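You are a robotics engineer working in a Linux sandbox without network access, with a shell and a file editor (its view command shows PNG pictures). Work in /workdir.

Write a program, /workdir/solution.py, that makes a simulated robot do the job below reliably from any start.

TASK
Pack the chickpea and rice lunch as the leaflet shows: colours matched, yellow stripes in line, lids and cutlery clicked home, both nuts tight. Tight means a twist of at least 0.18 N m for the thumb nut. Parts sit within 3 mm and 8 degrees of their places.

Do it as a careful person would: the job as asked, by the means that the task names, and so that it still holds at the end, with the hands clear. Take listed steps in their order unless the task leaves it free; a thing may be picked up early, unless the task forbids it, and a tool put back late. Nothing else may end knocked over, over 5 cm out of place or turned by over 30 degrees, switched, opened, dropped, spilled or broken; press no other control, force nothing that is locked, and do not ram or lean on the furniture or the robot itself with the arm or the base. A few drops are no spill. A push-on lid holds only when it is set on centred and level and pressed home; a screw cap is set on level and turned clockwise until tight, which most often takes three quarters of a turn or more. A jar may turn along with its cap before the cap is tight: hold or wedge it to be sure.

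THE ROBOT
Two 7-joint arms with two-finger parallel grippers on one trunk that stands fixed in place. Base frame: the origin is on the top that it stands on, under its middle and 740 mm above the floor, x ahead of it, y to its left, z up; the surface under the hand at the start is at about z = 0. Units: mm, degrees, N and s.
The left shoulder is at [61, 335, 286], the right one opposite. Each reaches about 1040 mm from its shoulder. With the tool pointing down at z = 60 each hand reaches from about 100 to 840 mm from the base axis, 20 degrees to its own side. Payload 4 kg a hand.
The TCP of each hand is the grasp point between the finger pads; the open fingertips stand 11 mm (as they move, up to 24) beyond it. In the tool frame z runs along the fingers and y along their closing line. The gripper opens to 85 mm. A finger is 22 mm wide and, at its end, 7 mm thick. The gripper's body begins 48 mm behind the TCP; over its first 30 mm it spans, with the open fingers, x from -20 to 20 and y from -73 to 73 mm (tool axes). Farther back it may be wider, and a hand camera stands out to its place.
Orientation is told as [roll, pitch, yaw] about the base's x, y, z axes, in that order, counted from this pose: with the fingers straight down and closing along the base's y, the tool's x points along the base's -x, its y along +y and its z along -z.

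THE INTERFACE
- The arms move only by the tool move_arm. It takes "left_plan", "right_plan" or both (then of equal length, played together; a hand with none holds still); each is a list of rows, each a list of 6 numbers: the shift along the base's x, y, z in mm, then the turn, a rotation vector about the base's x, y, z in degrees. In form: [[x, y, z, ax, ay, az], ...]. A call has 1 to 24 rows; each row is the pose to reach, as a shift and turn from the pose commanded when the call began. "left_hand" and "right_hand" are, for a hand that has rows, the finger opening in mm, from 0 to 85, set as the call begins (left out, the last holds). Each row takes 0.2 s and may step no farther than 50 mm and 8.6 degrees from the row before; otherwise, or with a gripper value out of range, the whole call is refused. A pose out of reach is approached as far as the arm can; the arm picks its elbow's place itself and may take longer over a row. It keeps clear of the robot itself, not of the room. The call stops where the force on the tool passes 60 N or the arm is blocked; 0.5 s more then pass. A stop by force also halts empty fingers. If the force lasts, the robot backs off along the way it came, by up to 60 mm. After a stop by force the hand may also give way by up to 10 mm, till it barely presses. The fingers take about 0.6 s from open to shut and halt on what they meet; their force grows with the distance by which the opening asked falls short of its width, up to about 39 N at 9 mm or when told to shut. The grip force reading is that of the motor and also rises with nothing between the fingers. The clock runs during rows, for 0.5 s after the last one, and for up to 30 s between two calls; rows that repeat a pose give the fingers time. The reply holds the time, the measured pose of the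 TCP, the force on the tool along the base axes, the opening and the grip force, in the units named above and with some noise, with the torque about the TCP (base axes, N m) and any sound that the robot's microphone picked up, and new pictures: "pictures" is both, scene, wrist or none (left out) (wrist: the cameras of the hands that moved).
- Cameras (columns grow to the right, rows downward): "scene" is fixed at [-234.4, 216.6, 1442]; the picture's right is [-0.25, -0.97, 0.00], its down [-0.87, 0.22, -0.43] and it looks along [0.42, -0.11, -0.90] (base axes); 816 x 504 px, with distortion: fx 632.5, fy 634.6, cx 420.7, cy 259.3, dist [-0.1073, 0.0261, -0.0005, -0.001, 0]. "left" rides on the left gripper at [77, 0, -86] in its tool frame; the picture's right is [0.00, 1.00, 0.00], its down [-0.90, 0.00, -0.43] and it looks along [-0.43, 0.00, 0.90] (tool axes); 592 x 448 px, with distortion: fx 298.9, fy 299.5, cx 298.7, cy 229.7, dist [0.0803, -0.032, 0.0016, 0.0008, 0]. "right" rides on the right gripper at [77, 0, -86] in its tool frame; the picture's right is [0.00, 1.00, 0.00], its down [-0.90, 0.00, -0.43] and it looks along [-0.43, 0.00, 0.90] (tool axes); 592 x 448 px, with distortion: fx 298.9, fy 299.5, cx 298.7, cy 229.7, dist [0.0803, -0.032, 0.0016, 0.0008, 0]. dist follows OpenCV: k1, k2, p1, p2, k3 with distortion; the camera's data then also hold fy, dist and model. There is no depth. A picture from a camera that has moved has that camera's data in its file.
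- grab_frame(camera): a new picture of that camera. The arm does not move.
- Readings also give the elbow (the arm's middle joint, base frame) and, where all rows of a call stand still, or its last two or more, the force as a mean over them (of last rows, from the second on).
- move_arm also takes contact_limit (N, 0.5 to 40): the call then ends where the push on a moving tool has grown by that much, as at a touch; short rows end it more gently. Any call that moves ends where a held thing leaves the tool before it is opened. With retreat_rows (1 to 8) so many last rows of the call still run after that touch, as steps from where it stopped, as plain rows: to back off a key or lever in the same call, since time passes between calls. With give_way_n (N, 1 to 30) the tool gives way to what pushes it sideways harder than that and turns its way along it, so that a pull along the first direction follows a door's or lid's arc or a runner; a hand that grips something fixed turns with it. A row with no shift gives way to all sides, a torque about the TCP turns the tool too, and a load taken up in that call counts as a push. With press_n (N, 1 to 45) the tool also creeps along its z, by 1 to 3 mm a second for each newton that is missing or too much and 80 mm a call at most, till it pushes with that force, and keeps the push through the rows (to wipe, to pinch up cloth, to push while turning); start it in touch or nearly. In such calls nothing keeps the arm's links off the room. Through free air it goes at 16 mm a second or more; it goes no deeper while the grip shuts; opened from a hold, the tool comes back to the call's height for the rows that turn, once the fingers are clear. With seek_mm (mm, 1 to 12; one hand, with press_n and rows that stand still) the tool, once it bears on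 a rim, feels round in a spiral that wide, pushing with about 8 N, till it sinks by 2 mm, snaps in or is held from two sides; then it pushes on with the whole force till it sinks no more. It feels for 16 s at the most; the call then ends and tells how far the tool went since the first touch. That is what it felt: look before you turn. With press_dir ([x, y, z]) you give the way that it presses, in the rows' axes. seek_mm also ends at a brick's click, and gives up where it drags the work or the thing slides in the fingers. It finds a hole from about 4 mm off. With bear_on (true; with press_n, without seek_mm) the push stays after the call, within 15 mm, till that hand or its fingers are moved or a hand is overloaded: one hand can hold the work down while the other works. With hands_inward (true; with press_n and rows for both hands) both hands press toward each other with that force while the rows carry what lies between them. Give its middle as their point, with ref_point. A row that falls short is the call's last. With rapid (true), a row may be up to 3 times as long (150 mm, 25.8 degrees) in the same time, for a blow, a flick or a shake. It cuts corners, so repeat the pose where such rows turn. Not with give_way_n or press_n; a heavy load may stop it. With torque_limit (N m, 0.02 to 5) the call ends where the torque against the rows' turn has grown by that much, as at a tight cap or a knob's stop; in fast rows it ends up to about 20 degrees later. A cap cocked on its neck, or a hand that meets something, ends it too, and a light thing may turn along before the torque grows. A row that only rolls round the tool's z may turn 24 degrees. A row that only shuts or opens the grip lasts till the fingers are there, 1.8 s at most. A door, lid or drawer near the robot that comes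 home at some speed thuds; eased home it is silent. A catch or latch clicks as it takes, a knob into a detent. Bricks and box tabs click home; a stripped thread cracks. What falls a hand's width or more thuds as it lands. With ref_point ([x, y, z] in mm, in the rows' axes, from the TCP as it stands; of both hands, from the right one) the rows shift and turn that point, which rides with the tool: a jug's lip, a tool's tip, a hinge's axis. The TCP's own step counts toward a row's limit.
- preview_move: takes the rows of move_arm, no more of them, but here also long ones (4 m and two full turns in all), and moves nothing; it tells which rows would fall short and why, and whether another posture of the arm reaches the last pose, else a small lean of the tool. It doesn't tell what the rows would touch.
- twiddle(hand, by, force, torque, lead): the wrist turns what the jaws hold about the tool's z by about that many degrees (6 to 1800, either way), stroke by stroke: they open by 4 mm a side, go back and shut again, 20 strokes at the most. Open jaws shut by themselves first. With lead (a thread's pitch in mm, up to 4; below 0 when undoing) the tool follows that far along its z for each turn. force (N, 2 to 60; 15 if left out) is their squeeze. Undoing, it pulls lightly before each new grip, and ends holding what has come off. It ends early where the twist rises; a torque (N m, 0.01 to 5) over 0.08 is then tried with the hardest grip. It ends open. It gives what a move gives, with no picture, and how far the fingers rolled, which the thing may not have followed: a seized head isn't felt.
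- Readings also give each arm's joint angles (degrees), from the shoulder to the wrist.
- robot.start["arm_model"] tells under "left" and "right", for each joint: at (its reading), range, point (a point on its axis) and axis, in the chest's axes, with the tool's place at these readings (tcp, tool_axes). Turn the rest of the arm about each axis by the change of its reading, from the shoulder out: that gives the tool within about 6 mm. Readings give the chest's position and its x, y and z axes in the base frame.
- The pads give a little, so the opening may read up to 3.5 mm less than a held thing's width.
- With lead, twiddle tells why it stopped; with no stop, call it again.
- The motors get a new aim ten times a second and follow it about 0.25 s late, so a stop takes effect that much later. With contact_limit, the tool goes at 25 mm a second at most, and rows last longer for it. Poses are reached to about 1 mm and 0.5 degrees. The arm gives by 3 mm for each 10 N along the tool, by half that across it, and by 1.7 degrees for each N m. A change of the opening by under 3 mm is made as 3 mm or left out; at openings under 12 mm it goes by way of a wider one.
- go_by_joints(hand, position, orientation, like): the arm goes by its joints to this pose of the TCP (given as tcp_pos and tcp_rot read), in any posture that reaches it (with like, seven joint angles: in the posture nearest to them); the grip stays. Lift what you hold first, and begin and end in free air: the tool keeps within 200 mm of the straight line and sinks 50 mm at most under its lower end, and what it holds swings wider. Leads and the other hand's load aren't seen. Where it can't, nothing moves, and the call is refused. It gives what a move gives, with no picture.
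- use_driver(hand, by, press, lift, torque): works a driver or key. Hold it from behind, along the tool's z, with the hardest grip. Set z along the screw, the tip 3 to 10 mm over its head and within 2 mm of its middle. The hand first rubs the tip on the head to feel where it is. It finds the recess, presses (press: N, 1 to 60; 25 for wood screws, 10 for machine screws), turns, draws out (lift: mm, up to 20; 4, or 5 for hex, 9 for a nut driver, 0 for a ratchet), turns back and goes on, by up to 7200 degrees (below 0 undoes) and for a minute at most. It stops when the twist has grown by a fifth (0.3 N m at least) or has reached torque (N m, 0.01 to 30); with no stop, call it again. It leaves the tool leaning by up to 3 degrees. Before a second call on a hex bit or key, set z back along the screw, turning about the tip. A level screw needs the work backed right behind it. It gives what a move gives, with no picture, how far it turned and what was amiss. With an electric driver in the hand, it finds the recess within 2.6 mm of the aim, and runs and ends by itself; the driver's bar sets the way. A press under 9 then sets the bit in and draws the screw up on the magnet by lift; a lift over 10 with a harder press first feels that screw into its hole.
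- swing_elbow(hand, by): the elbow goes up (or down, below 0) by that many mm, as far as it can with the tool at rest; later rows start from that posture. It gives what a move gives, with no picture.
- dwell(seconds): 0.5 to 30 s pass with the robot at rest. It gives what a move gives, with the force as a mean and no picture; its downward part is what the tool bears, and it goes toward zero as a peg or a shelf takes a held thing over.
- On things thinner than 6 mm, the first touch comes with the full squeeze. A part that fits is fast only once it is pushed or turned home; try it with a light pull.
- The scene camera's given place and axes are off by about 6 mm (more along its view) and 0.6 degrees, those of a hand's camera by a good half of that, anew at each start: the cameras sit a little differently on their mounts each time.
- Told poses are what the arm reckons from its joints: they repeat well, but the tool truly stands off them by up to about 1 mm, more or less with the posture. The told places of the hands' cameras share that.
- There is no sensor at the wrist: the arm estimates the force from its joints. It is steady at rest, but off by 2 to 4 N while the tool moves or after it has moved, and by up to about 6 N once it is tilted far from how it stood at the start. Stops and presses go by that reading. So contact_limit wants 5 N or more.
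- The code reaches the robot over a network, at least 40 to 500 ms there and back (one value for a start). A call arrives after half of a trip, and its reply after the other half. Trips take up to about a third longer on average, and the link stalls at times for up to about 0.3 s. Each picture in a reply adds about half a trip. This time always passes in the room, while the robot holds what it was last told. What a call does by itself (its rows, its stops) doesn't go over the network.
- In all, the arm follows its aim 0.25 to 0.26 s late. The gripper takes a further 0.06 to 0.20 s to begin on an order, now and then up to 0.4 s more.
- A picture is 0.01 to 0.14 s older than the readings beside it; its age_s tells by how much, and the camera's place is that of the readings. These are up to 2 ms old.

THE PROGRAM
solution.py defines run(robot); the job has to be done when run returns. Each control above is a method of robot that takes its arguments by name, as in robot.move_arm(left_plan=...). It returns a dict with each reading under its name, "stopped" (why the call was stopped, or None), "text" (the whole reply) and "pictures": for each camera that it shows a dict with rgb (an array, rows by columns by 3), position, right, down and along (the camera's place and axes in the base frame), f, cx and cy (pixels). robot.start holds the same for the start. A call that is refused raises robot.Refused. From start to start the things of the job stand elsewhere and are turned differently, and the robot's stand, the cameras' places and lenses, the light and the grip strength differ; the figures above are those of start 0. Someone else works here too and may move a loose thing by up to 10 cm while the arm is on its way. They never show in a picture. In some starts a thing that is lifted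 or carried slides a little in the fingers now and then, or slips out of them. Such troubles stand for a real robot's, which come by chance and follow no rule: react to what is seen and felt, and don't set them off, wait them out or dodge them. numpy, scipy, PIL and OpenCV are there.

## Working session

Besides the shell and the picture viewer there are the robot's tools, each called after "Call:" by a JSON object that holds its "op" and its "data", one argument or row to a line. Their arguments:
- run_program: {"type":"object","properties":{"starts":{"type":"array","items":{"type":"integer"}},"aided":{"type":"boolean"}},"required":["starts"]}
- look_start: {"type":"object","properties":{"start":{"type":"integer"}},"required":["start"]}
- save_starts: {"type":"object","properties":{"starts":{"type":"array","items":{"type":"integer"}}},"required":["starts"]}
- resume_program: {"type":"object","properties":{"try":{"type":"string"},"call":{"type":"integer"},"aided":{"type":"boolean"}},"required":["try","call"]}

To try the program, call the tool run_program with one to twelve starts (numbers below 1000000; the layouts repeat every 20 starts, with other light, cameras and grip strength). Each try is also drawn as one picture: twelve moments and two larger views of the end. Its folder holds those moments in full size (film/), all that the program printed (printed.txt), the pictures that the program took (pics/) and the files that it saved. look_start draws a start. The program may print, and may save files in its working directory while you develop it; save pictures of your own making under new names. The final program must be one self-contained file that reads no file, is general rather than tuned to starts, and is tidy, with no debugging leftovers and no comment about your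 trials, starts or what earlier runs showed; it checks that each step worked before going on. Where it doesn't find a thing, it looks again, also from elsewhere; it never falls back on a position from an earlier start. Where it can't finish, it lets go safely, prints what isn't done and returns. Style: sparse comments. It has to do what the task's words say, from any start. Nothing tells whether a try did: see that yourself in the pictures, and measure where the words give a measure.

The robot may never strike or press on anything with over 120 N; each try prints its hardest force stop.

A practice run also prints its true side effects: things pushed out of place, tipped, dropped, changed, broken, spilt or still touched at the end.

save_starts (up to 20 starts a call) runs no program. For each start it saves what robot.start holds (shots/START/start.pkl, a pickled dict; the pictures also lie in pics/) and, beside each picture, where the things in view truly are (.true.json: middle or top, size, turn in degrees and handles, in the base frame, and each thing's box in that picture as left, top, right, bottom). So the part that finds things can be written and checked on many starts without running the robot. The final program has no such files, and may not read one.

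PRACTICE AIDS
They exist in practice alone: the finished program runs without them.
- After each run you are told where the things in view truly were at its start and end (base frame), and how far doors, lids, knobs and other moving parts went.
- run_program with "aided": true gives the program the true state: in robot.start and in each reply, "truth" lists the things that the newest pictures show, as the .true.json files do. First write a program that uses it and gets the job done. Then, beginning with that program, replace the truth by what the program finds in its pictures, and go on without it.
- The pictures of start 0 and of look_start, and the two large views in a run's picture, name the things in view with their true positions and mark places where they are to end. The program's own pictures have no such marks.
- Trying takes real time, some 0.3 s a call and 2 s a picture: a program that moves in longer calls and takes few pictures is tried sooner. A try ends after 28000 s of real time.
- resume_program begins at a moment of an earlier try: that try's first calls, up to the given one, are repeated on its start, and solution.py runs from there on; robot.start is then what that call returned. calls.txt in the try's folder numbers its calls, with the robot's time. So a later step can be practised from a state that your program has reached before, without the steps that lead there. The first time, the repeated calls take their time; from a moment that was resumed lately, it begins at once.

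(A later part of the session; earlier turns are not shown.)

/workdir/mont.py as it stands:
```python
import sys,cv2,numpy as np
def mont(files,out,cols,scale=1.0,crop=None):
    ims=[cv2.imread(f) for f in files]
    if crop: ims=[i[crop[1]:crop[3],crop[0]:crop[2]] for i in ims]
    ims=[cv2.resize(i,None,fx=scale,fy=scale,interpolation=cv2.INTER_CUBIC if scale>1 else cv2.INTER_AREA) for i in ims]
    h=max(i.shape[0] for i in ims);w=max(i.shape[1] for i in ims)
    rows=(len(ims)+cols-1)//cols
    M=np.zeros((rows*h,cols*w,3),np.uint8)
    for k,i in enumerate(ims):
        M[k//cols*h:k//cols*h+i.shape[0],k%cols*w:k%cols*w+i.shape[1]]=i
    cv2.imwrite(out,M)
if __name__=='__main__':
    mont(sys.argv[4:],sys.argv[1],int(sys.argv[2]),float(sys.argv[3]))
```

```bash
cd /workdir/runs/002_start0; ls . pics film; cat calls.txt | head; cut -c1-1500 printed.txt | head -40
```

```text
.:
calls.txt
film
film.png
pics
printed.txt
solution.py

film:
00_0s.png
01_6s.png
02_12s.png
03_12s.png
04_18s.png
05_24s.png
06_30s.png
07_35s.png
08_42s.png
09_42s.png
10_46s.png
11_47s.png

pics:
000_left.json
000_left.png
000_right.json
000_right.png
000_scene.json
000_scene.png
001_right.json
001_right.png
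002_right.json
002_right.png
003_right.json
003_right.png
005_right.json
005_right.png
006_right.json
006_right.png
007_right.json
007_right.png
010_right.json
010_right.png
011_right.json
011_right.png
013_right.json
013_right.png
014_right.json
014_right.png
015_right.json
015_right.png
017_right.json
017_right.png
018_right.json
018_right.png
019_left.json
019_left.png
021_left.json
021_left.png
024_left.json
024_left.png
025_left.json
025_left.png
026_left.json
026_left.png
028_left.json
028_left.png
029_left.json
029_left.png
029_scene.json
029_scene.png
1 2.3 s move_arm
2 3.9 s move_arm
3 5.7 s move_arm
4 7.8 s move_arm
5 9.8 s move_arm
6 11.9 s move_arm
7 15.0 s move_arm
8 16.5 s move_arm
9 18.3 s move_arm
10 20.4 s move_arm
[{"name": "deep lunch tier", "centre": [473.0, 60.0, 70.0], "size": [236.0, 116.0, 128.0], "yaw": -90.0, "tilt": 0, "foot_top_z": [6.0, 134.0]}, {"name": "rice tub", "centre": [333.0, 495.0, 29.0], "size": [52.0, 98.0, 46.0], "yaw": -30.0, "tilt": 0, "foot_top_z": [6.0, 52.0]}, {"name": "chickpea tub", "centre": [536.0, 249.0, 29.0], "size": [52.0, 98.0, 46.0], "yaw": 96.0, "tilt": 0, "foot_top_z": [6.0, 52.0]}, {"name": "shallow lunch tier", "centre": [535.0, 394.0, 28.0], "size": [234.0, 116.0, 44.0], "yaw": -166.0, "tilt": 0, "foot_top_z": [6.0, 50.0]}, {"name": "cilantro pot", "centre": [380.0, -239.0, 21.0], "size": [38.0, 38.0, 30.0], "yaw": 98.0, "tilt": 0, "foot_top_z": [6.0, 36.0]}, {"name": "lemon pot", "centre": [321.0, -27.0, 21.0], "size": [38.0, 38.0, 30.0], "yaw": 116.0, "tilt": 0, "foot_top_z": [6.0, 36.0]}, {"name": "yogurt pot", "centre": [369.0, -338.0, 21.0], "size": [38.0, 38.0, 30.0], "yaw": -103.0, "tilt": 0, "foot_top_z": [6.0, 36.0]}, {"name": "chili pot", "centre": [375.0, 99.0, 21.0], "size": [38.0, 38.0, 30.0], "yaw":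 12.0, "tilt": 0, "foot_top_z": [6.0, 36.0]}, {"name": "lunch box cover", "centre": [475.0, -240.0, 24.0], "size": [234.0, 116.0, 36.0], "yaw": -90.0, "tilt": 0, "foot_top_z": [6.0, 42.0]}, {"name": "rice tub lid", "centre": [202.0, 119.0, 12.0], "size": [57.0, 103.0, 12.0], "yaw": 46.0, "tilt": 0, "foot_top_z": [6.0, 18.0]}, {"name": "chickpea tub lid", "centre": [218.0, 320.0, 12.0], "size": [57.0, 103.0, 12.0], "yaw": -121.0, "tilt"
right [470 -60 250] -> [469.9, -60.1, 250.2] [-0.1, -35.1, -0.1] [-1.1, -1.0, 0.7] 85.3 [106.4, 42.8, 93.7, 114.3, -47.3, 39.7, -175.4] None
right [480 -60 150] -> [480.4, -60.2, 149.3] [-0.1, -35.1, -0.1] [-1.9, -2.1, 0.0] 85.3 [96.8, 49.7, 78.5, 121.1, -71.6, 28.5, -157.9] None
right [ 470 -180  250] -> [469.4, -180.2, 249.9] [0.5, -34.9, 0.1] [-1.9, -2.1, -0.8] 85.3 [103.4, 32.3, 102.3, 127.0, -54.3, 33.2, -149.2] None
right [ 480 -180  150] -> [480.4, -179.8, 150.0] [-0.2, -34.7, -0.1] [0.4, -0.7, 0.9] 85.3 [81.0, 32.8, 68.7, 134.3, -97.4, 16.3, -112.4] None
right [ 470 -300  250] -> [469.7, -300.3, 250.3] [0.0, -35.3, 0.2] [-0.2, -0.5, -0.4] 85.3 [96.0, 19.2, 110.1, 133.0, -56.8, 28.4, -124.9] None
right [ 480 -300  150] -> [479.9, -300.4, 150.2] [-0.1, -34.8, 0.1] [-0.7, 0.6, 0.0] 85.3 [61.9, 32.3, 77.2, 141.4, -106.2, 34.0, -80.1] None
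t: 11.9
left_tcp_pos: [439.6, 133.5, 266.4]
left_tcp_rot: [0.0, -0.1, 0.0]
left_force: [-0.1, 0.0, -0.1]
left_moment: [0.0, -0.01, 0.01]
left_finger_gap: 85.3
left_grip_force: 0.0
left_joint angles: [6.2, 21.1, -29.5, 91.2, 10.8, 70.5, 142.4]
left_elbow: [207.9, 320.1, 679.1]
right_tcp_pos: [479.9, -300.4, 150.2]
right_tcp_rot: [-0.1, -34.8, 0.1]
right_force: [-0.7, 0.6, 0.0]
right_moment: [-0.17, -0.04, -0.09]
right_finger_gap: 85.3
right_grip_force: 0.0
right_joint angles: [61.9, 32.3, 77.2, 141.4, -106.2, 34.0, -80.1]
right_elbow: [177.0, -132.0, 637.9]
right joints allow a turn about the tool's z of: [160.0, -270.0]
chest position: [-0.0, 0.1, 285.8]
chest axes: [[1.0, 0.0, 0.0], [0.0, 1.0, 0.0], [0.0, 0.0, 1.0]]
dict_keys(['stopped', 'text', 't', 'left_tcp_pos', 'left_tcp_rot', 'left_force', 'left_moment', 'left_finger_gap', 'left_grip_force', 'left_joint angles', 'left_elbow', 'right_tcp_pos', 'right_tcp_rot', 'right_force', 'right_moment', 'right_finger_gap', 'right_grip_force', 'right_joint angles', 'right_elbow', "right joints allow a turn about the tool's z of", 'chest position', 'chest axes', 'truth', 'pictures'])
right [ 470 -240  200] -> [470.6, -239.6, 200.3] [-0.2, -0.1, 0.1] [-0.5, -0.2, -0.7] 85.3 [60.2, 39.9, 78.5, 102.4, -40.9, 73.1, -150.8] None
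right [ 500 -240  110] -> [499.3, -240.3, 109.5] [0.0, 0.1, 0.1] [0.5, -0.3, -0.7] 85.3 [52.0, 49.0, 68.6, 103.9, -50.8, 64.9, -145.2] None
right [ 450 -240   90] -> [450.1, -239.2, 90.4] [0.1, -20.2, -0.1] [0.1, -1.4, 0.6] 85.3 [62.3, 36.7, 63.4, 133.9, -81.7, 29.1, -115.6] None
right [ 400 -180  150] -> [400.4, -179.9, 149.5] [-0.2, -0.1, -0.1] [-0.6, -0.5, -1.6] 85.3 [75.0, 41.5, 80.3, 115.7, -46.0, 64.7, -154.1] None
right [ 300 -200  150] -> [299.3, -200.3, 150.1] [0.4, 0.0, -0.1] [0.0, 1.6, -1.5] 85.3 [92.6, 33.8, 93.1, 132.3, -41.5, 57.7, -153.7] None
right [ 280 -160   60] -> [280.8, -159.9, 60.3] [-0.2, 0.3, -0.1] [0.3, 0.6, -0.9] 85.3 [86.5, 44.3, 73.4, 137.6, -63.0, 48.6, -146.6] None
right [ 380 -239   90] -> [380.1, -239.4, 89.8] [0.4, -0.2, 0.0] [0.3, 0.1, -1.6] 85.3 [64.6, 43.5, 74.6, 127.0, -55.2, 54.5, -135.6] None
right [ 300 -300  250] -> [299.5, -299.4, 250.0] [-0.2, -0.3, 0.1] [-0.8, -0.2, -2.0] 85.3 [95.9, 28.5, 121.5, 124.3, -25.2, 72.9, -143.3] None
left [480  60 200] -> [479.8, 59.8, 199.7] [0.0, 0.1, 0.0] [-0.8, 2.0, -0.2] 85.3 [16.0, 34.0, -27.5, 84.1, 16.4, 66.0, 133.8] None
left [480  60 200] -> [481.0, 59.9, 200.9] [-0.1, 19.9, -0.1] [0.9, -0.7, 0.6] 85.3 [13.7, 47.4, -29.4, 63.1, 9.1, 89.9, 141.1] None
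left [535 394 200] -> [534.1, 393.5, 199.1] [0.2, 0.1, 0.1] [-0.9, 1.5, -0.7] 85.3 [-29.7, 33.2, -35.3, 88.4, 20.6, 65.0, 169.9] None
left [535 394 140] -> [535.2, 394.1, 140.5] [0.0, -0.1, 0.1] [-1.5, 1.5, 0.2] 85.3 [-30.7, 38.5, -36.9, 93.3, 26.4, 57.2, 165.1] None
```

```bash
cd /workdir/runs/002_start0/pics; python3 - <<'E'
import cv2,numpy as np
ims=[cv2.rotate(cv2.imread(f'{n:03d}_right.png'),cv2.ROTATE_180) for n in (1,3,6,2,5,7)]
cv2.imwrite('/workdir/v/a.png',np.vstack([np.hstack(ims[:3]),np.hstack(ims[3:])]))
E
```

```text
(no output)
```

View /workdir/v/a.png

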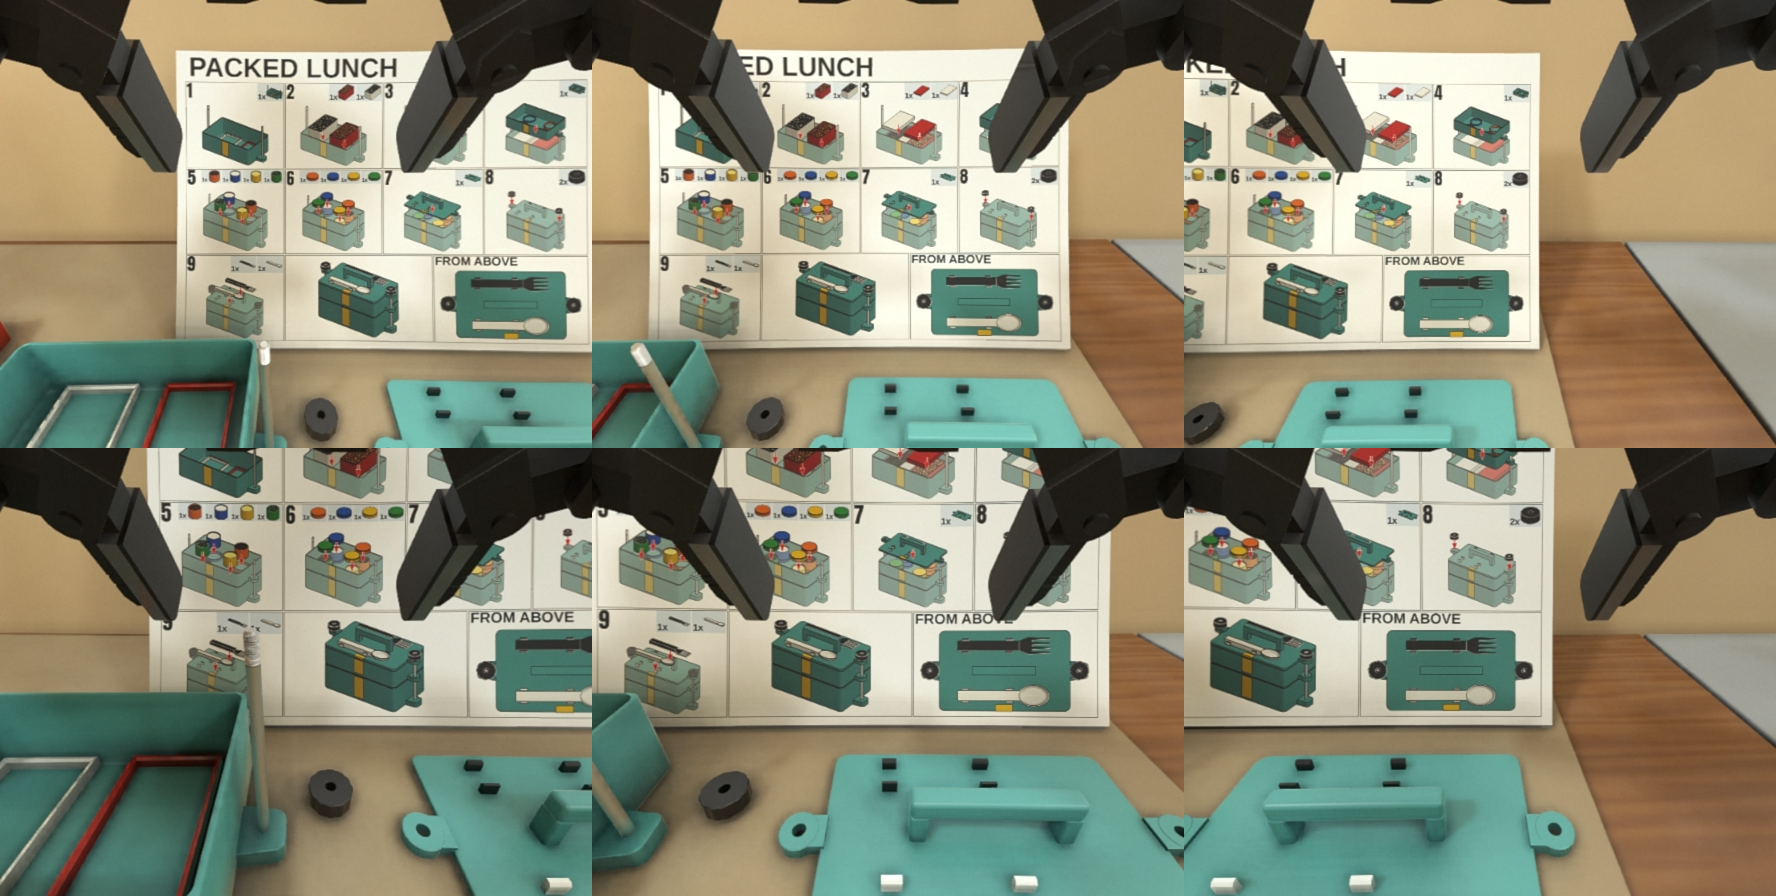

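```bash
cd /workdir/runs/002_start0/pics; python3 - <<'E'
import cv2,numpy as np
r=lambda f:cv2.rotate(cv2.imread(f),cv2.ROTATE_180)
ims=[r(f'{n:03d}_right.png') for n in (10,11,13,14,15,17)]
cv2.imwrite('/workdir/v/a.png',np.vstack([np.hstack(ims[:3]),np.hstack(ims[3:])]))
ims=[r(f'{n:03d}_left.png') for n in (19,21,24,25,26,29)]
cv2.imwrite('/workdir/v/b.png',np.vstack([np.hstack(ims[:3]),np.hstack(ims[3:])]))
a=r('001_right.png')[50:350,170:592];b=r('006_right.png')[50:350,0:360]
cv2.imwrite('/workdir/v/c.png',cv2.resize(np.hstack([a,b]),None,fx=2.4,fy=2.4,interpolation=cv2.INTER_CUBIC))
E
```

```text
(no output)
```

View /workdir/v/a.png

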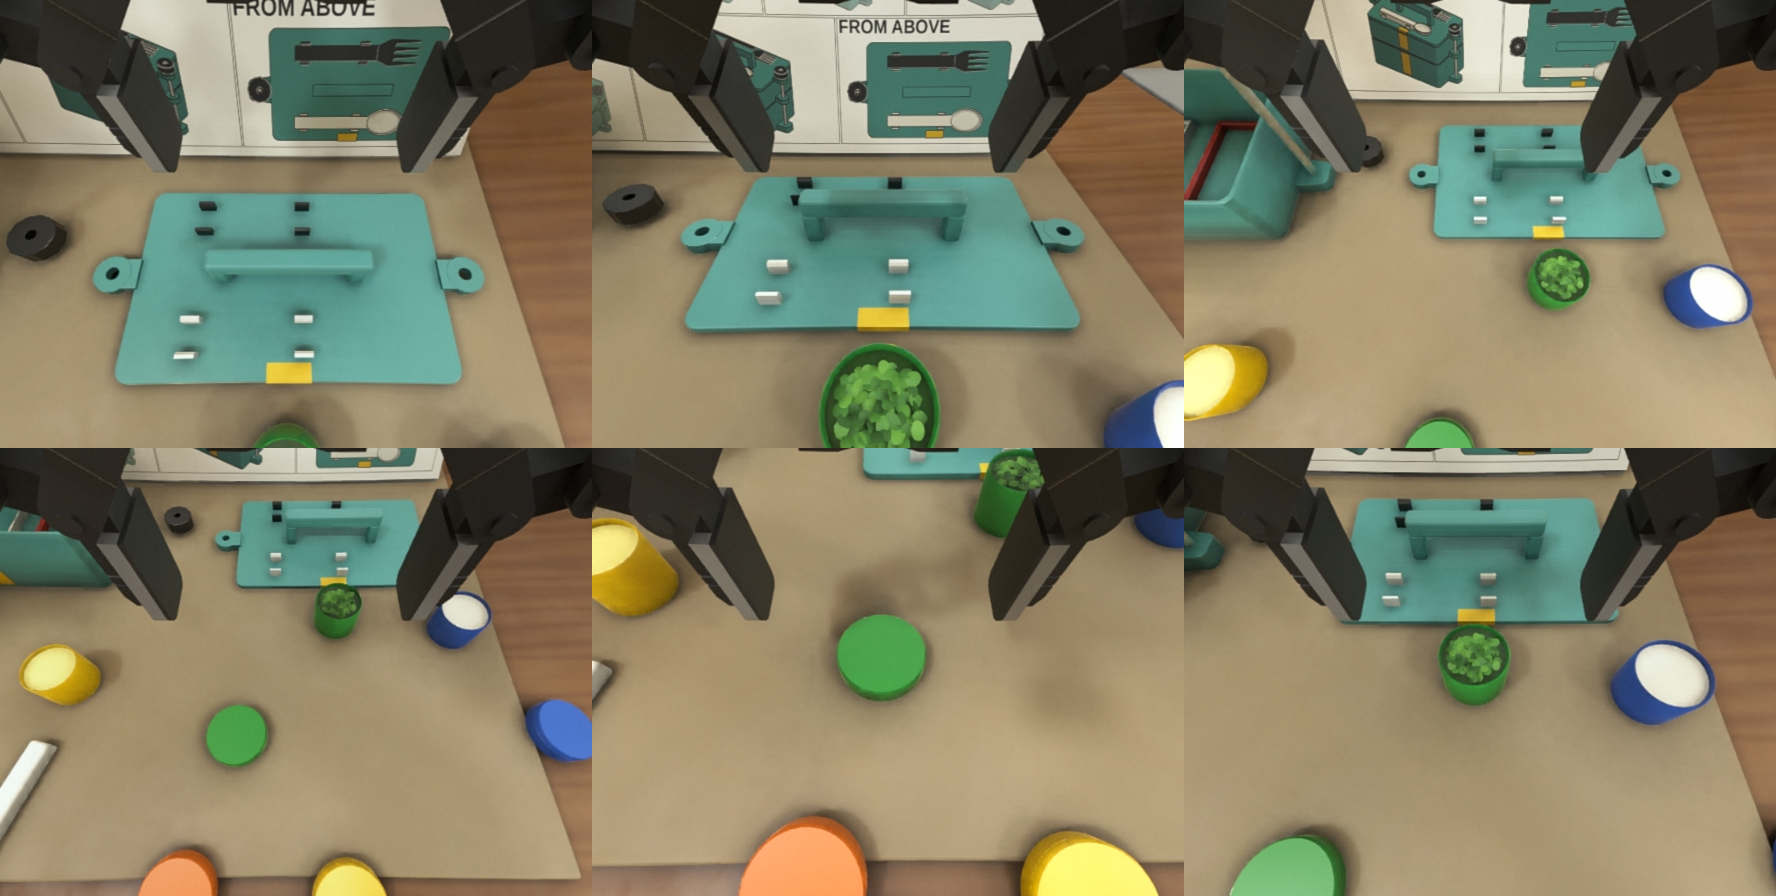

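View /workdir/v/b.png

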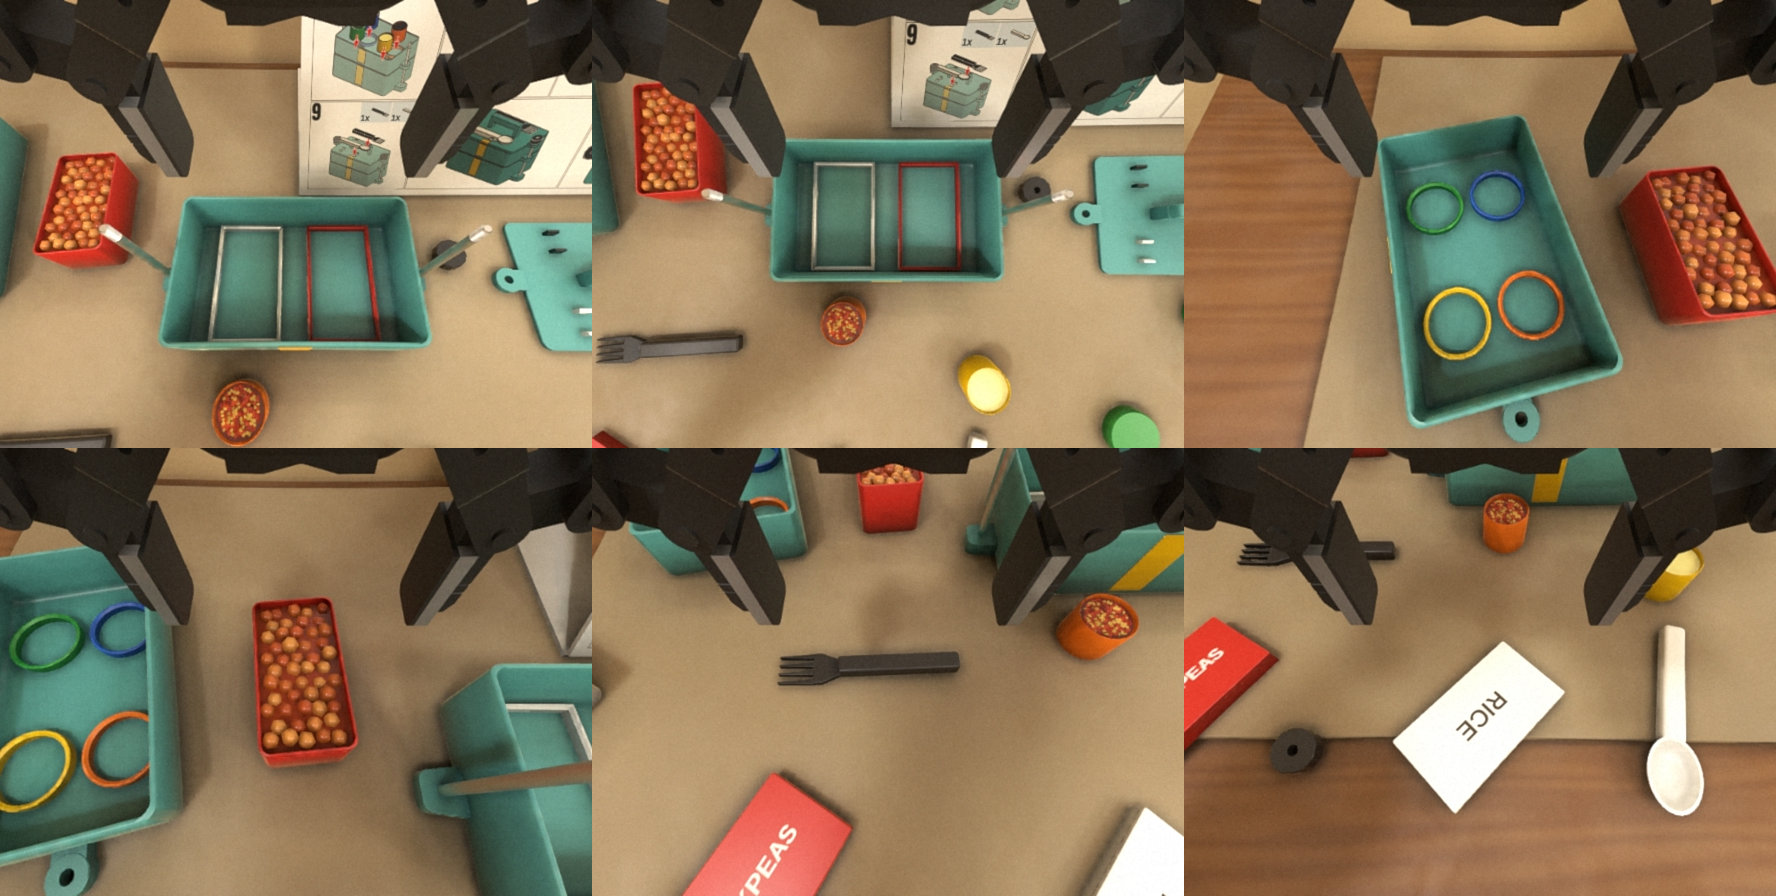

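View /workdir/v/c.png

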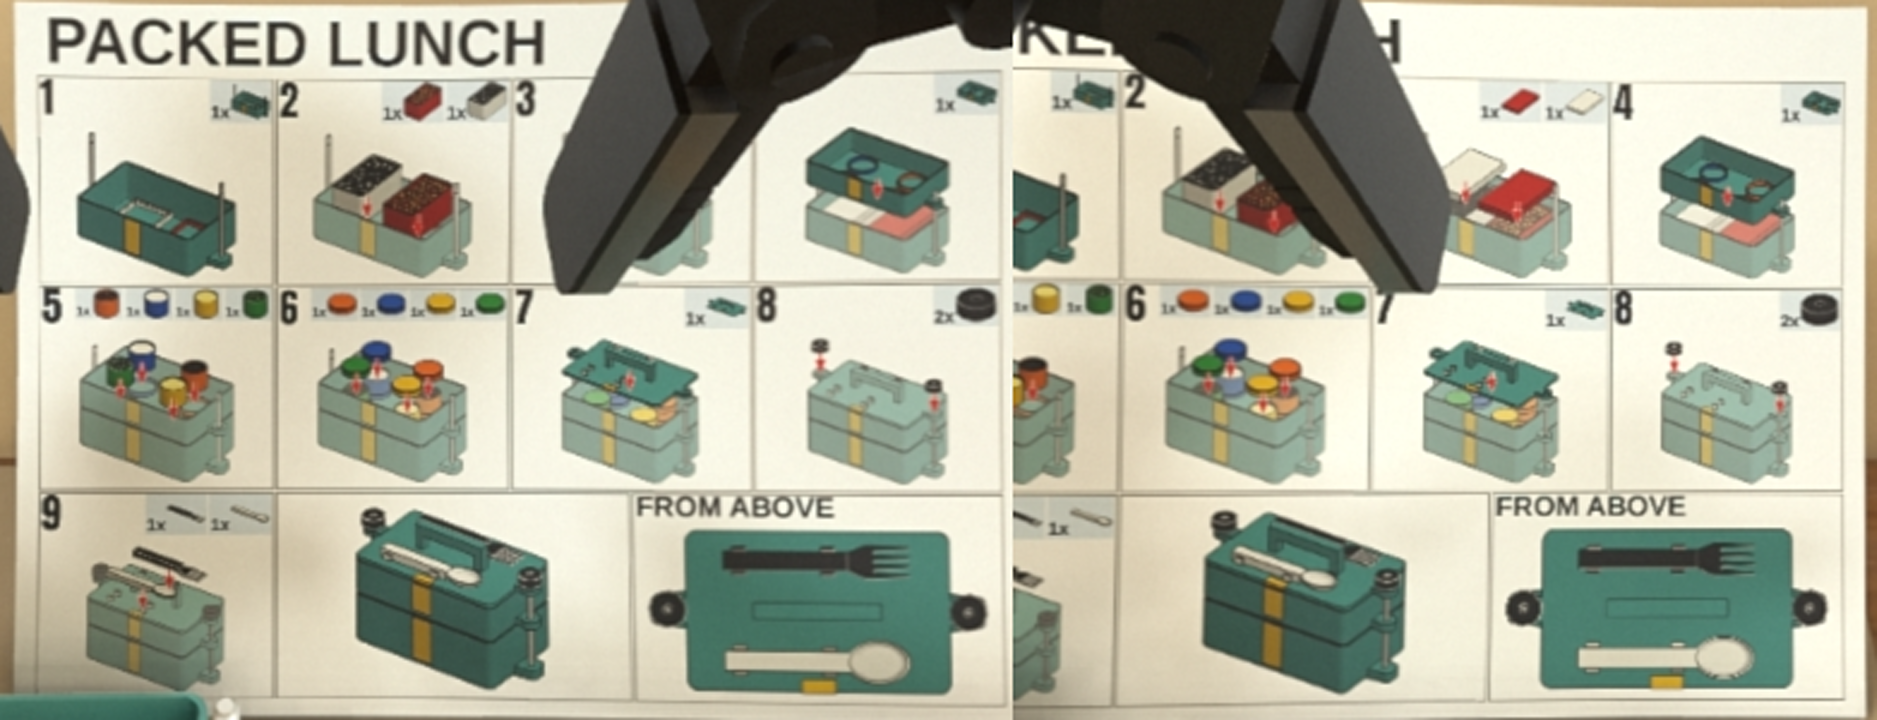

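```bash
cd /workdir; python3 - <<'E'
import pickle,numpy as np
for s in range(20):
    d=pickle.load(open(f'shots/{s}/start.pkl','rb'))
    p=d['pictures'];m=d['arm_model']
    print(s,d['left_tcp_pos'],d['left_tcp_rot'],d['right_tcp_pos'],d['right_tcp_rot'],d['chest position'],m['left']['point'][0],m['right']['point'][0],p['left']['f'],p['right']['f'],p['left']['rgb'].shape,np.round(m['left']['at']),np.round(m['right']['at']))
print(d['text'])
E
python3 mont.py v/a.png 5 0.6 shots/{1,2,3,4,5,6,7,8,9,10,11,12,13,14,15,16,17,18,19,0}/pics/000_left.png
```

```text
0 [439.7, 133.5, 266.4] [0.0, 0.0, 0.0] [486.0, -331.7, 259.4] [0.0, -0.1, 0.0] [-0.0, 0.1, 285.8] [60.0, 330.0, -128.3] [60.0, -330.0, -128.3] 298.9 298.9 (448, 592, 3) [  6.  21. -29.  91.  11.  71. 142.] [  43.   28.   65.   95.  -26.   74. -153.]
1 [423.4, 179.9, 285.7] [0.0, 0.0, 0.0] [493.6, -226.9, 265.6] [0.0, 0.0, 0.1] [-0.1, -0.1, 285.8] [60.0, 330.0, -128.3] [60.0, -330.0, -128.3] 298.9 298.9 (448, 592, 3) [ -4.  16. -34.  95.  10.  72. 148.] [-21.  31. -55.  87.  26.  76. 143.]
2 [412.9, 201.5, 357.8] [0.0, 0.0, 0.0] [491.8, -231.8, 297.5] [0.0, -0.2, 0.0] [-0.1, 0.0, 285.7] [60.0, 330.0, -128.3] [60.0, -330.0, -128.3] 298.9 298.9 (448, 592, 3) [ -4.  11. -30.  87.   5.  84. 155.] [-26.  32. -65.  84.  29.  82. 141.]
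3 [427.6, 168.7, 355.9] [0.0, 0.0, 0.0] [425.2, -176.7, 353.4] [0.1, -0.1, -0.1] [-0.1, -0.1, 285.8] [60.0, 330.0, -128.3] [60.0, -330.0, -128.3] 298.9 298.9 (448, 592, 3) [ -9.  17. -45.  83.  12.  85. 145.] [-17.  19. -56.  84.  16.  85. 142.]
4 [447.7, 104.6, 258.8] [0.0, -0.1, 0.0] [384.0, -253.1, 353.0] [0.1, 0.0, 0.0] [-0.1, 0.2, 285.9] [60.0, 330.0, -128.3] [60.0, -330.0, -128.3] 298.9 298.9 (448, 592, 3) [ 10.  24. -30.  88.  13.  71. 138.] [123. -29.  77.  97.  28.  90. 132.]
5 [419.3, 187.4, 345.7] [0.0, -0.1, 0.0] [432.8, -155.2, 349.2] [0.0, 0.0, 0.0] [-0.0, -0.1, 285.8] [60.0, 330.0, -128.3] [60.0, -330.0, -128.3] 298.9 298.9 (448, 592, 3) [-24.  21. -65.  86.  19.  85. 139.] [ -6.  18. -43.  82.  13.  85. 143.]
6 [470.9, 270.8, 315.2] [-0.1, 0.1, -0.1] [443.4, -122.3, 297.0] [0.0, 0.0, 0.0] [0.1, 0.1, 285.9] [60.0, 330.0, -128.3] [60.0, -330.0, -128.3] 298.9 298.9 (448, 592, 3) [-27.  22. -51.  86.  17.  80. 155.] [  4.  22. -35.  85.  13.  77. 140.]
7 [420.0, 187.3, 359.2] [0.0, 0.0, 0.0] [494.1, -226.4, 259.7] [0.0, 0.0, 0.0] [0.1, -0.1, 285.6] [60.0, 330.0, -128.3] [60.0, -330.0, -128.3] 298.9 298.9 (448, 592, 3) [ -1.  12. -29.  85.   6.  85. 152.] [-23.  32. -58.  88.  28.  76. 141.]
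8 [411.4, 205.2, 307.4] [0.0, 0.0, 0.0] [444.7, -117.4, 310.0] [0.0, -0.1, 0.0] [0.0, 0.1, 285.8] [60.0, 330.0, -128.3] [60.0, -330.0, -128.3] 298.9 298.9 (448, 592, 3) [-13.  13. -40.  95.   9.  75. 151.] [  3.  23. -38.  83.  14.  79. 138.]
9 [436.9, 143.0, 294.4] [0.0, 0.0, 0.0] [431.8, -158.2, 257.6] [0.0, 0.0, 0.0] [-0.2, 0.0, 285.7] [60.0, 330.0, -128.3] [60.0, -330.0, -128.3] 298.9 298.9 (448, 592, 3) [  2.  20. -33.  89.  11.  75. 143.] [ -6.  22. -43.  95.  16.  69. 140.]
10 [408.0, 212.6, 353.9] [0.0, 0.0, 0.0] [451.9, -82.6, 258.6] [0.0, 0.0, 0.0] [0.1, -0.1, 285.8] [60.0, 330.0, -128.3] [60.0, -330.0, -128.3] 298.9 298.9 (448, 592, 3) [-11.  10. -35.  89.   6.  83. 155.] [ 16.  25. -24.  85.  10.  72. 139.]
11 [456.3, 59.0, 366.3] [-0.1, -0.1, 0.1] [378.9, -261.7, 351.1] [0.0, 0.0, -0.1] [0.2, -0.0, 285.6] [60.0, 330.0, -128.3] [60.0, -330.0, -128.3] 298.9 298.9 (448, 592, 3) [ 23.  24. -19.  66.   8.  91. 140.] [121. -30.  75.  98.  29.  91. 132.]
12 [444.2, 120.2, 271.7] [0.0, 0.0, 0.0] [473.2, -267.9, 342.4] [0.0, -0.1, 0.0] [0.1, 0.1, 285.7] [60.0, 330.0, -128.3] [60.0, -330.0, -128.3] 298.9 298.9 (448, 592, 3) [  1.  25. -41.  88.  17.  73. 136.] [-36.  31. -75.  81.  30.  90. 143.]
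13 [471.0, 272.1, 322.7] [0.0, -0.1, 0.0] [429.0, -164.8, 349.9] [0.1, 0.0, -0.1] [0.0, 0.1, 285.7] [60.0, 330.0, -128.3] [60.0, -330.0, -128.3] 298.9 298.9 (448, 592, 3) [-34.  27. -66.  85.  25.  84. 148.] [ -8.  18. -45.  83.  12.  84. 144.]
14 [419.6, 188.6, 334.1] [0.0, 0.0, 0.0] [414.1, -200.6, 356.3] [0.0, -0.1, -0.1] [-0.1, -0.0, 285.9] [60.0, 330.0, -128.3] [60.0, -330.0, -128.3] 298.9 298.9 (448, 592, 3) [ -3.  13. -30.  89.   6.  80. 152.] [-30.  21. -72.  86.  20.  87. 138.]
15 [443.0, 122.4, 284.1] [0.0, 0.0, 0.0] [456.6, -295.4, 281.1] [0.0, 0.0, -0.1] [-0.1, 0.1, 285.8] [60.0, 330.0, -128.3] [60.0, -330.0, -128.3] 298.9 298.9 (448, 592, 3) [  5.  22. -33.  87.  12.  74. 140.] [-44.  40. -87.  94.  40.  85. 134.]
16 [541.0, 50.2, 287.4] [0.0, 0.1, 0.1] [426.4, -337.1, 293.0] [0.0, -0.1, 0.0] [0.3, -0.1, 285.7] [60.0, 330.0, -128.3] [60.0, -330.0, -128.3] 298.9 298.9 (448, 592, 3) [ 21.  37. -20.  60.  12.  85. 142.] [121. -43.  78. 101.  42.  90. 133.]
17 [419.1, 188.4, 327.7] [0.0, 0.0, 0.0] [478.5, -257.4, 334.7] [0.0, -0.1, 0.1] [0.0, 0.0, 285.7] [60.0, 330.0, -128.3] [60.0, -330.0, -128.3] 298.9 298.9 (448, 592, 3) [ -3.  13. -30.  90.   7.  79. 152.] [-34.  34. -79.  81.  34.  91. 139.]
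18 [479.8, 255.2, 284.7] [0.0, 0.0, 0.0] [439.3, -136.1, 274.4] [0.0, 0.0, 0.0] [0.2, -0.1, 285.6] [60.0, 330.0, -128.3] [60.0, -330.0, -128.3] 298.9 298.9 (448, 592, 3) [-22.  24. -47.  89.  18.  75. 153.] [  2.  22. -36.  90.  13.  72. 140.]
19 [430.8, 160.5, 328.6] [0.0, 0.2, 0.1] [491.4, -231.9, 293.6] [0.0, 0.0, 0.0] [-0.1, 0.1, 285.9] [60.0, 330.0, -128.3] [60.0, -330.0, -128.3] 298.9 298.9 (448, 592, 3) [  3.  16. -28.  86.   7.  80. 148.] [-22.  28. -54.  84.  23.  79. 146.]
t: 0.0
left_tcp_pos: [430.8, 160.5, 328.6]
left_tcp_rot: [0.0, 0.2, 0.1]
left_force: [0.0, 0.0, 0.0]
left_moment: [0.0, 0.0, 0.0]
left_finger_gap: 85.2
left_grip_force: 0.1
left_joint angles: [3.3, 15.9, -28.2, 85.9, 7.4, 80.3, 148.1]
left_elbow: [172.2, 329.9, 690.8]
right_tcp_pos: [491.4, -231.9, 293.6]
right_tcp_rot: [0.0, 0.0, 0.0]
right_force: [0.0, 0.0, 0.0]
right_moment: [0.0, 0.0, 0.0]
right_finger_gap: 85.2
right_grip_force: 0.0
right_joint angles: [-21.5, 28.1, -54.2, 84.3, 22.9, 79.2, 146.4]
right_elbow: [237.0, -409.3, 659.1]
chest position: [-0.1, 0.1, 285.9]
chest axes: [[1.0, 0.0, 0.0], [0.0, 1.0, 0.0], [0.0, 0.0, 1.0]]
```

View /workdir/v/a.png

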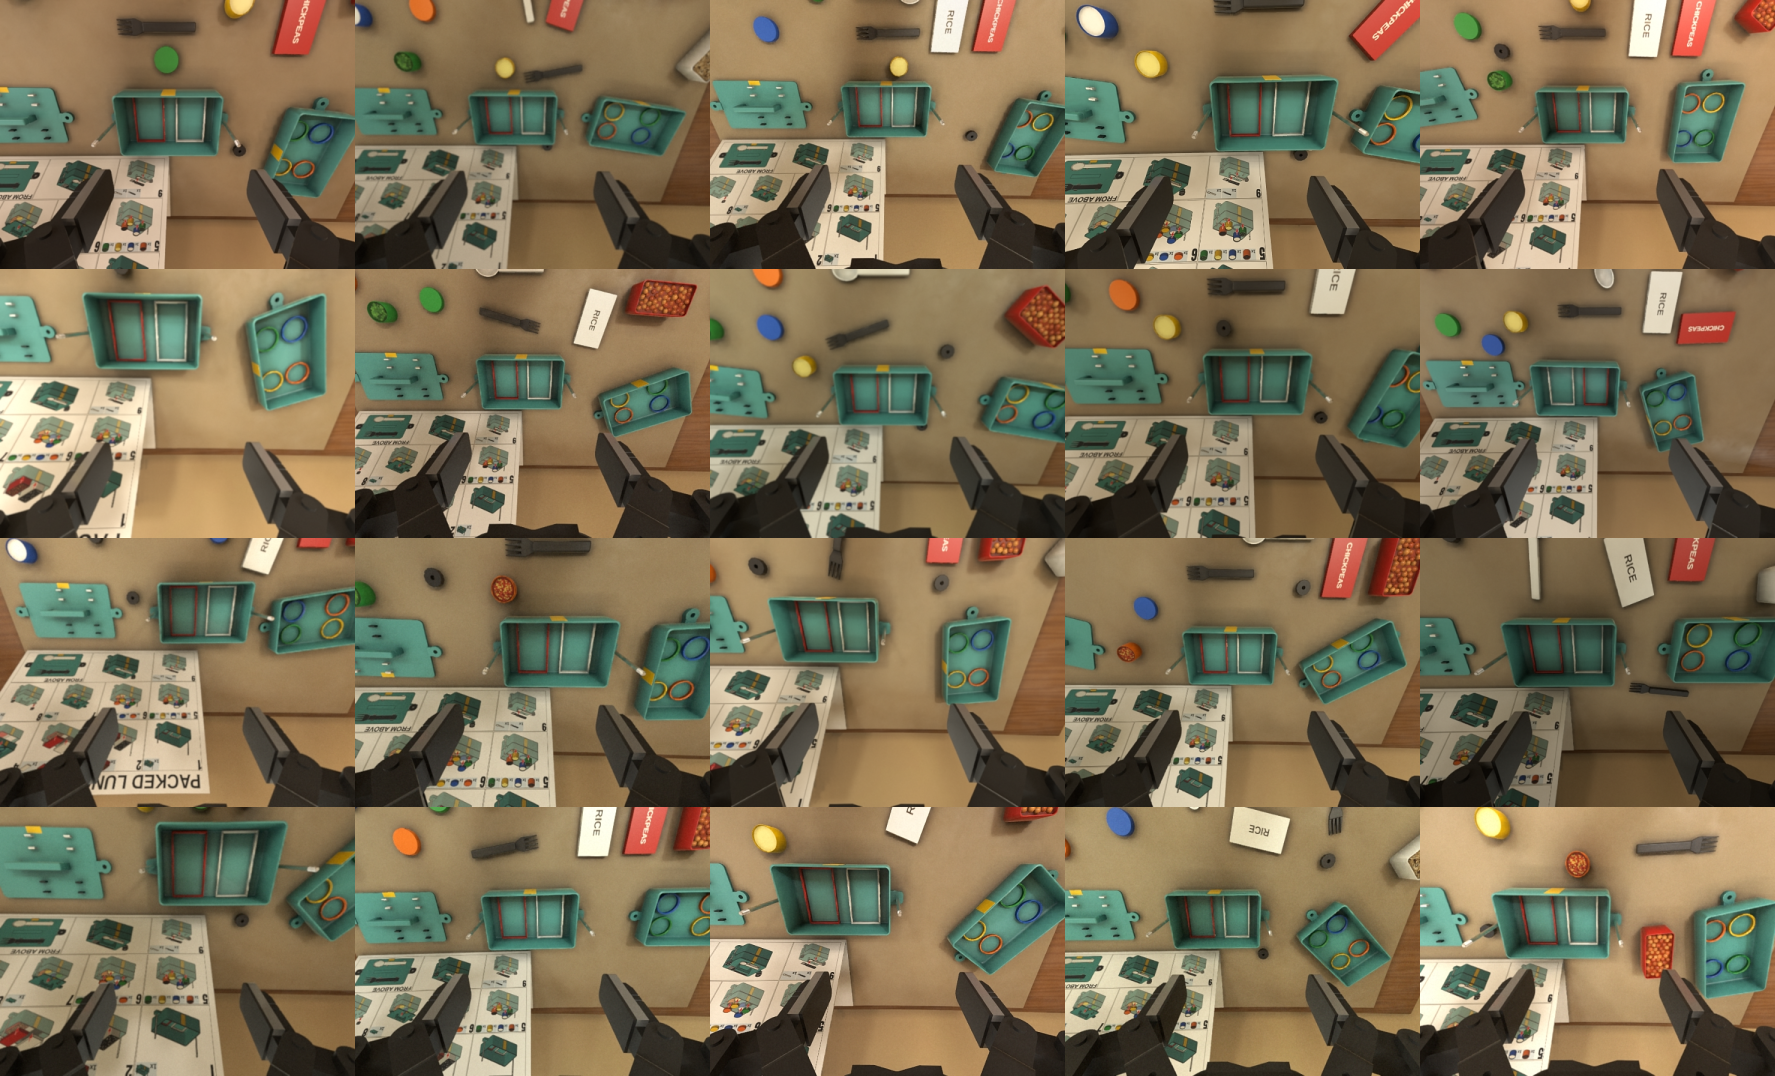

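```bash
cd /workdir; df -h . | tail -1; cat > base.py <<'E'
import numpy as np, cv2, pickle, json
from scipy.spatial.transform import Rotation as Rot
R0=np.diag([-1.,1,-1])
def rpy2R(r): return Rot.from_euler('xyz',r,degrees=True).as_matrix()@R0
def R2rpy(R): return Rot.from_matrix(R@R0.T).as_euler('xyz',degrees=True)
def Rz(a): return Rot.from_euler('z',a,degrees=True).as_matrix()
def Ry(a): return Rot.from_euler('y',a,degrees=True).as_matrix()
def tool(yaw,pitch=0): return Rz(yaw)@Ry(pitch)@R0
SH={'left':np.array([61,335,286.]),'right':np.array([61,-335,286.])}
def wrap(a): return (a+180)%360-180
class Bot:
    def __init__(s,robot):
        s.r=robot; s.last=robot.start; s.n=0; s.log=[]
        s.cmd={h:s.pose(h) for h in SH}
    def pose(s,h):
        return np.array(s.last[h+'_tcp_pos']),rpy2R(s.last[h+'_tcp_rot'])
    def yawpitch(s,R):
        y=R[:,1]; yaw=np.degrees(np.arctan2(-y[0],y[1]))
        return yaw,Rz(-yaw)@R
    def move(s,h,p,R=None,grip=None,step=45,rstep=8,pic=None,verbose=True,tag=None,**kw):
        p0,Ra=s.cmd[h]; p=np.array(p,float)
        if R is None: R=Ra
        y0,T0=s.yawpitch(Ra); y1,T1=s.yawpitch(R)
        az=lambda q:np.degrees(np.arctan2(q[1]-SH[h][1],q[0]-SH[h][0]))
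        j7=s.last[h+'_joint angles'][6]; sg=1 if h=='left' else -1
        dy=wrap(y1-y0)
        opts=[dy+k*360 for k in (-1,0,1)]
        cost=lambda d: max(0,abs(j7-sg*(d-(az(p)-az(p0))))-185)*100+abs(d)
        dy=min(opts,key=cost)
        tv=Rot.from_matrix(T1@T0.T).as_rotvec()
        n=int(max(1,np.ceil(np.linalg.norm(p-p0)/step),np.ceil((abs(dy)+np.degrees(np.linalg.norm(tv)))/rstep)))
        P=[(p0+(p-p0)*t,Rz(y0+dy*t)@Rot.from_rotvec(tv*t).as_matrix()@T0) for t in np.arange(1,n+1)/n]
        for i in range(0,n,20):
            q0,Q0=s.cmd[h]
            rows=[[float(v) for v in np.r_[q-q0,Rot.from_matrix(Q@Q0.T).as_rotvec(degrees=True)]] for q,Q in P[i:i+20]]
            a={h+'_plan':rows}
            if grip is not None: a[h+'_hand']=grip
            s.last=s.r.move_arm(**a,**kw)
            s.cmd[h]=P[i:i+20][-1]
            if s.last['stopped'] or np.linalg.norm(s.pose(h)[0]-s.cmd[h][0])>5:
                print('STOP',s.last['stopped'],s.last['text'][:300])
                s.cmd[h]=s.pose(h); break
        if verbose: print(h,np.round(p,1),'->',np.round(s.pose(h)[0]-p,1),np.round(Rot.from_matrix(s.pose(h)[1]@R.T).as_rotvec(degrees=True),1),s.last[h+'_force'],s.last[h+'_finger_gap'],s.last[h+'_joint angles'],s.last['stopped'])
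        if pic: s.shot(h,tag)
        return s.last
    def shot(s,c,tag=None):
        r=s.r.grab_frame(camera=c)
        s.log.append((tag,c,r))
        return r
    def save(s):
        pickle.dump(s.log,open('log.pkl','wb'))
E
cat > ex1.py <<'E'
def run(robot):
    b=Bot(robot)
    try: go(b,robot)
    finally: b.save()
def go(b,robot):
    r=robot.preview_move(left_plan=[[0,0,-100,0,0,0],[-300,200,-200,0,0,0],[0,0,0,0,0,-90]])
    print(r)
    r=robot.preview_move(left_plan=[[0,0,-100,0,0,0]])
    print(r)
    r=b.shot('left'); print({k:v for k,v in r.items() if k not in('pictures','truth')})
    b.move('left',[400,200,250],tool(0))
    for d in ([0,0,0],[.5,0,0],[1,0,0],[1.5,0,0],[1.5,0.5,0],[1.5,1,0],[1.5,1,-10],[1.5,1,-20],[1.5,1,-30],[0,0,0],[0,0,0]):
        b.move('left',np.array([400,200,250])+d,tool(0))
    def orbit(h,c,z,tag,yaws=(0,90,180,270),back=0,pitch=0):
        for y in yaws:
            p=np.array([c[0],c[1],z])+Rz(y)@[back,0,0]
            b.move(h,p,tool(y,pitch),pic=1,tag=tag)
    orbit('left',(473,60),190,'deep',(0,60,120,200,270))
    orbit('left',(473,60),230,'deep',(270,180,90,0),back=-70,pitch=-10)
    b.move('left',[535,394,220],tool(45))
    orbit('left',(535,394),130,'shallow',(45,104,194,284))
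    orbit('left',(535,394),130,'shallow',(284,194,104,30),back=-70,pitch=-10)
    orbit('left',(536,249),110,'tub',(0,186))
    b.move('left',[536,249,200],tool(180))
    b.move('left',[333,495,200],tool(150))
    orbit('left',(333,495),90,'rice',(150,240,330))
    b.move('left',[370,250,150],tool(270))
    orbit('left',(370,250),50,'fork',(270,180,90,0))
    b.move('left',[202,119,100],tool(0))
    orbit('left',(202,119),60,'lid',(0,60,136))
    b.move('left',[400,400,250],tool(90))
    b.move('right',[475,-240,200],tool(0))
    orbit('right',(475,-240),110,'cover',(0,90,270))
    orbit('right',(475,-240),110,'cover',(270,90,0),back=-60,pitch=-10)
    orbit('right',(369,-338),75,'pot',(30,90,180,270))
    orbit('right',(276,-160),55,'cap',(270,180,90))
    orbit('right',(210,-7),55,'spoon',(75,165,255,345))
    b.move('right',[300,0,100],tool(0))
    for g in (85,70,57,44,25,12,0):
        b.move('right',[300,0,100],tool(0),grip=g); robot.dwell(seconds=0.7); b.shot('right','gap')
E
cat base.py ex1.py > solution.py
```

```text
/dev/vda        252G  1.5G   80G   2% /
```

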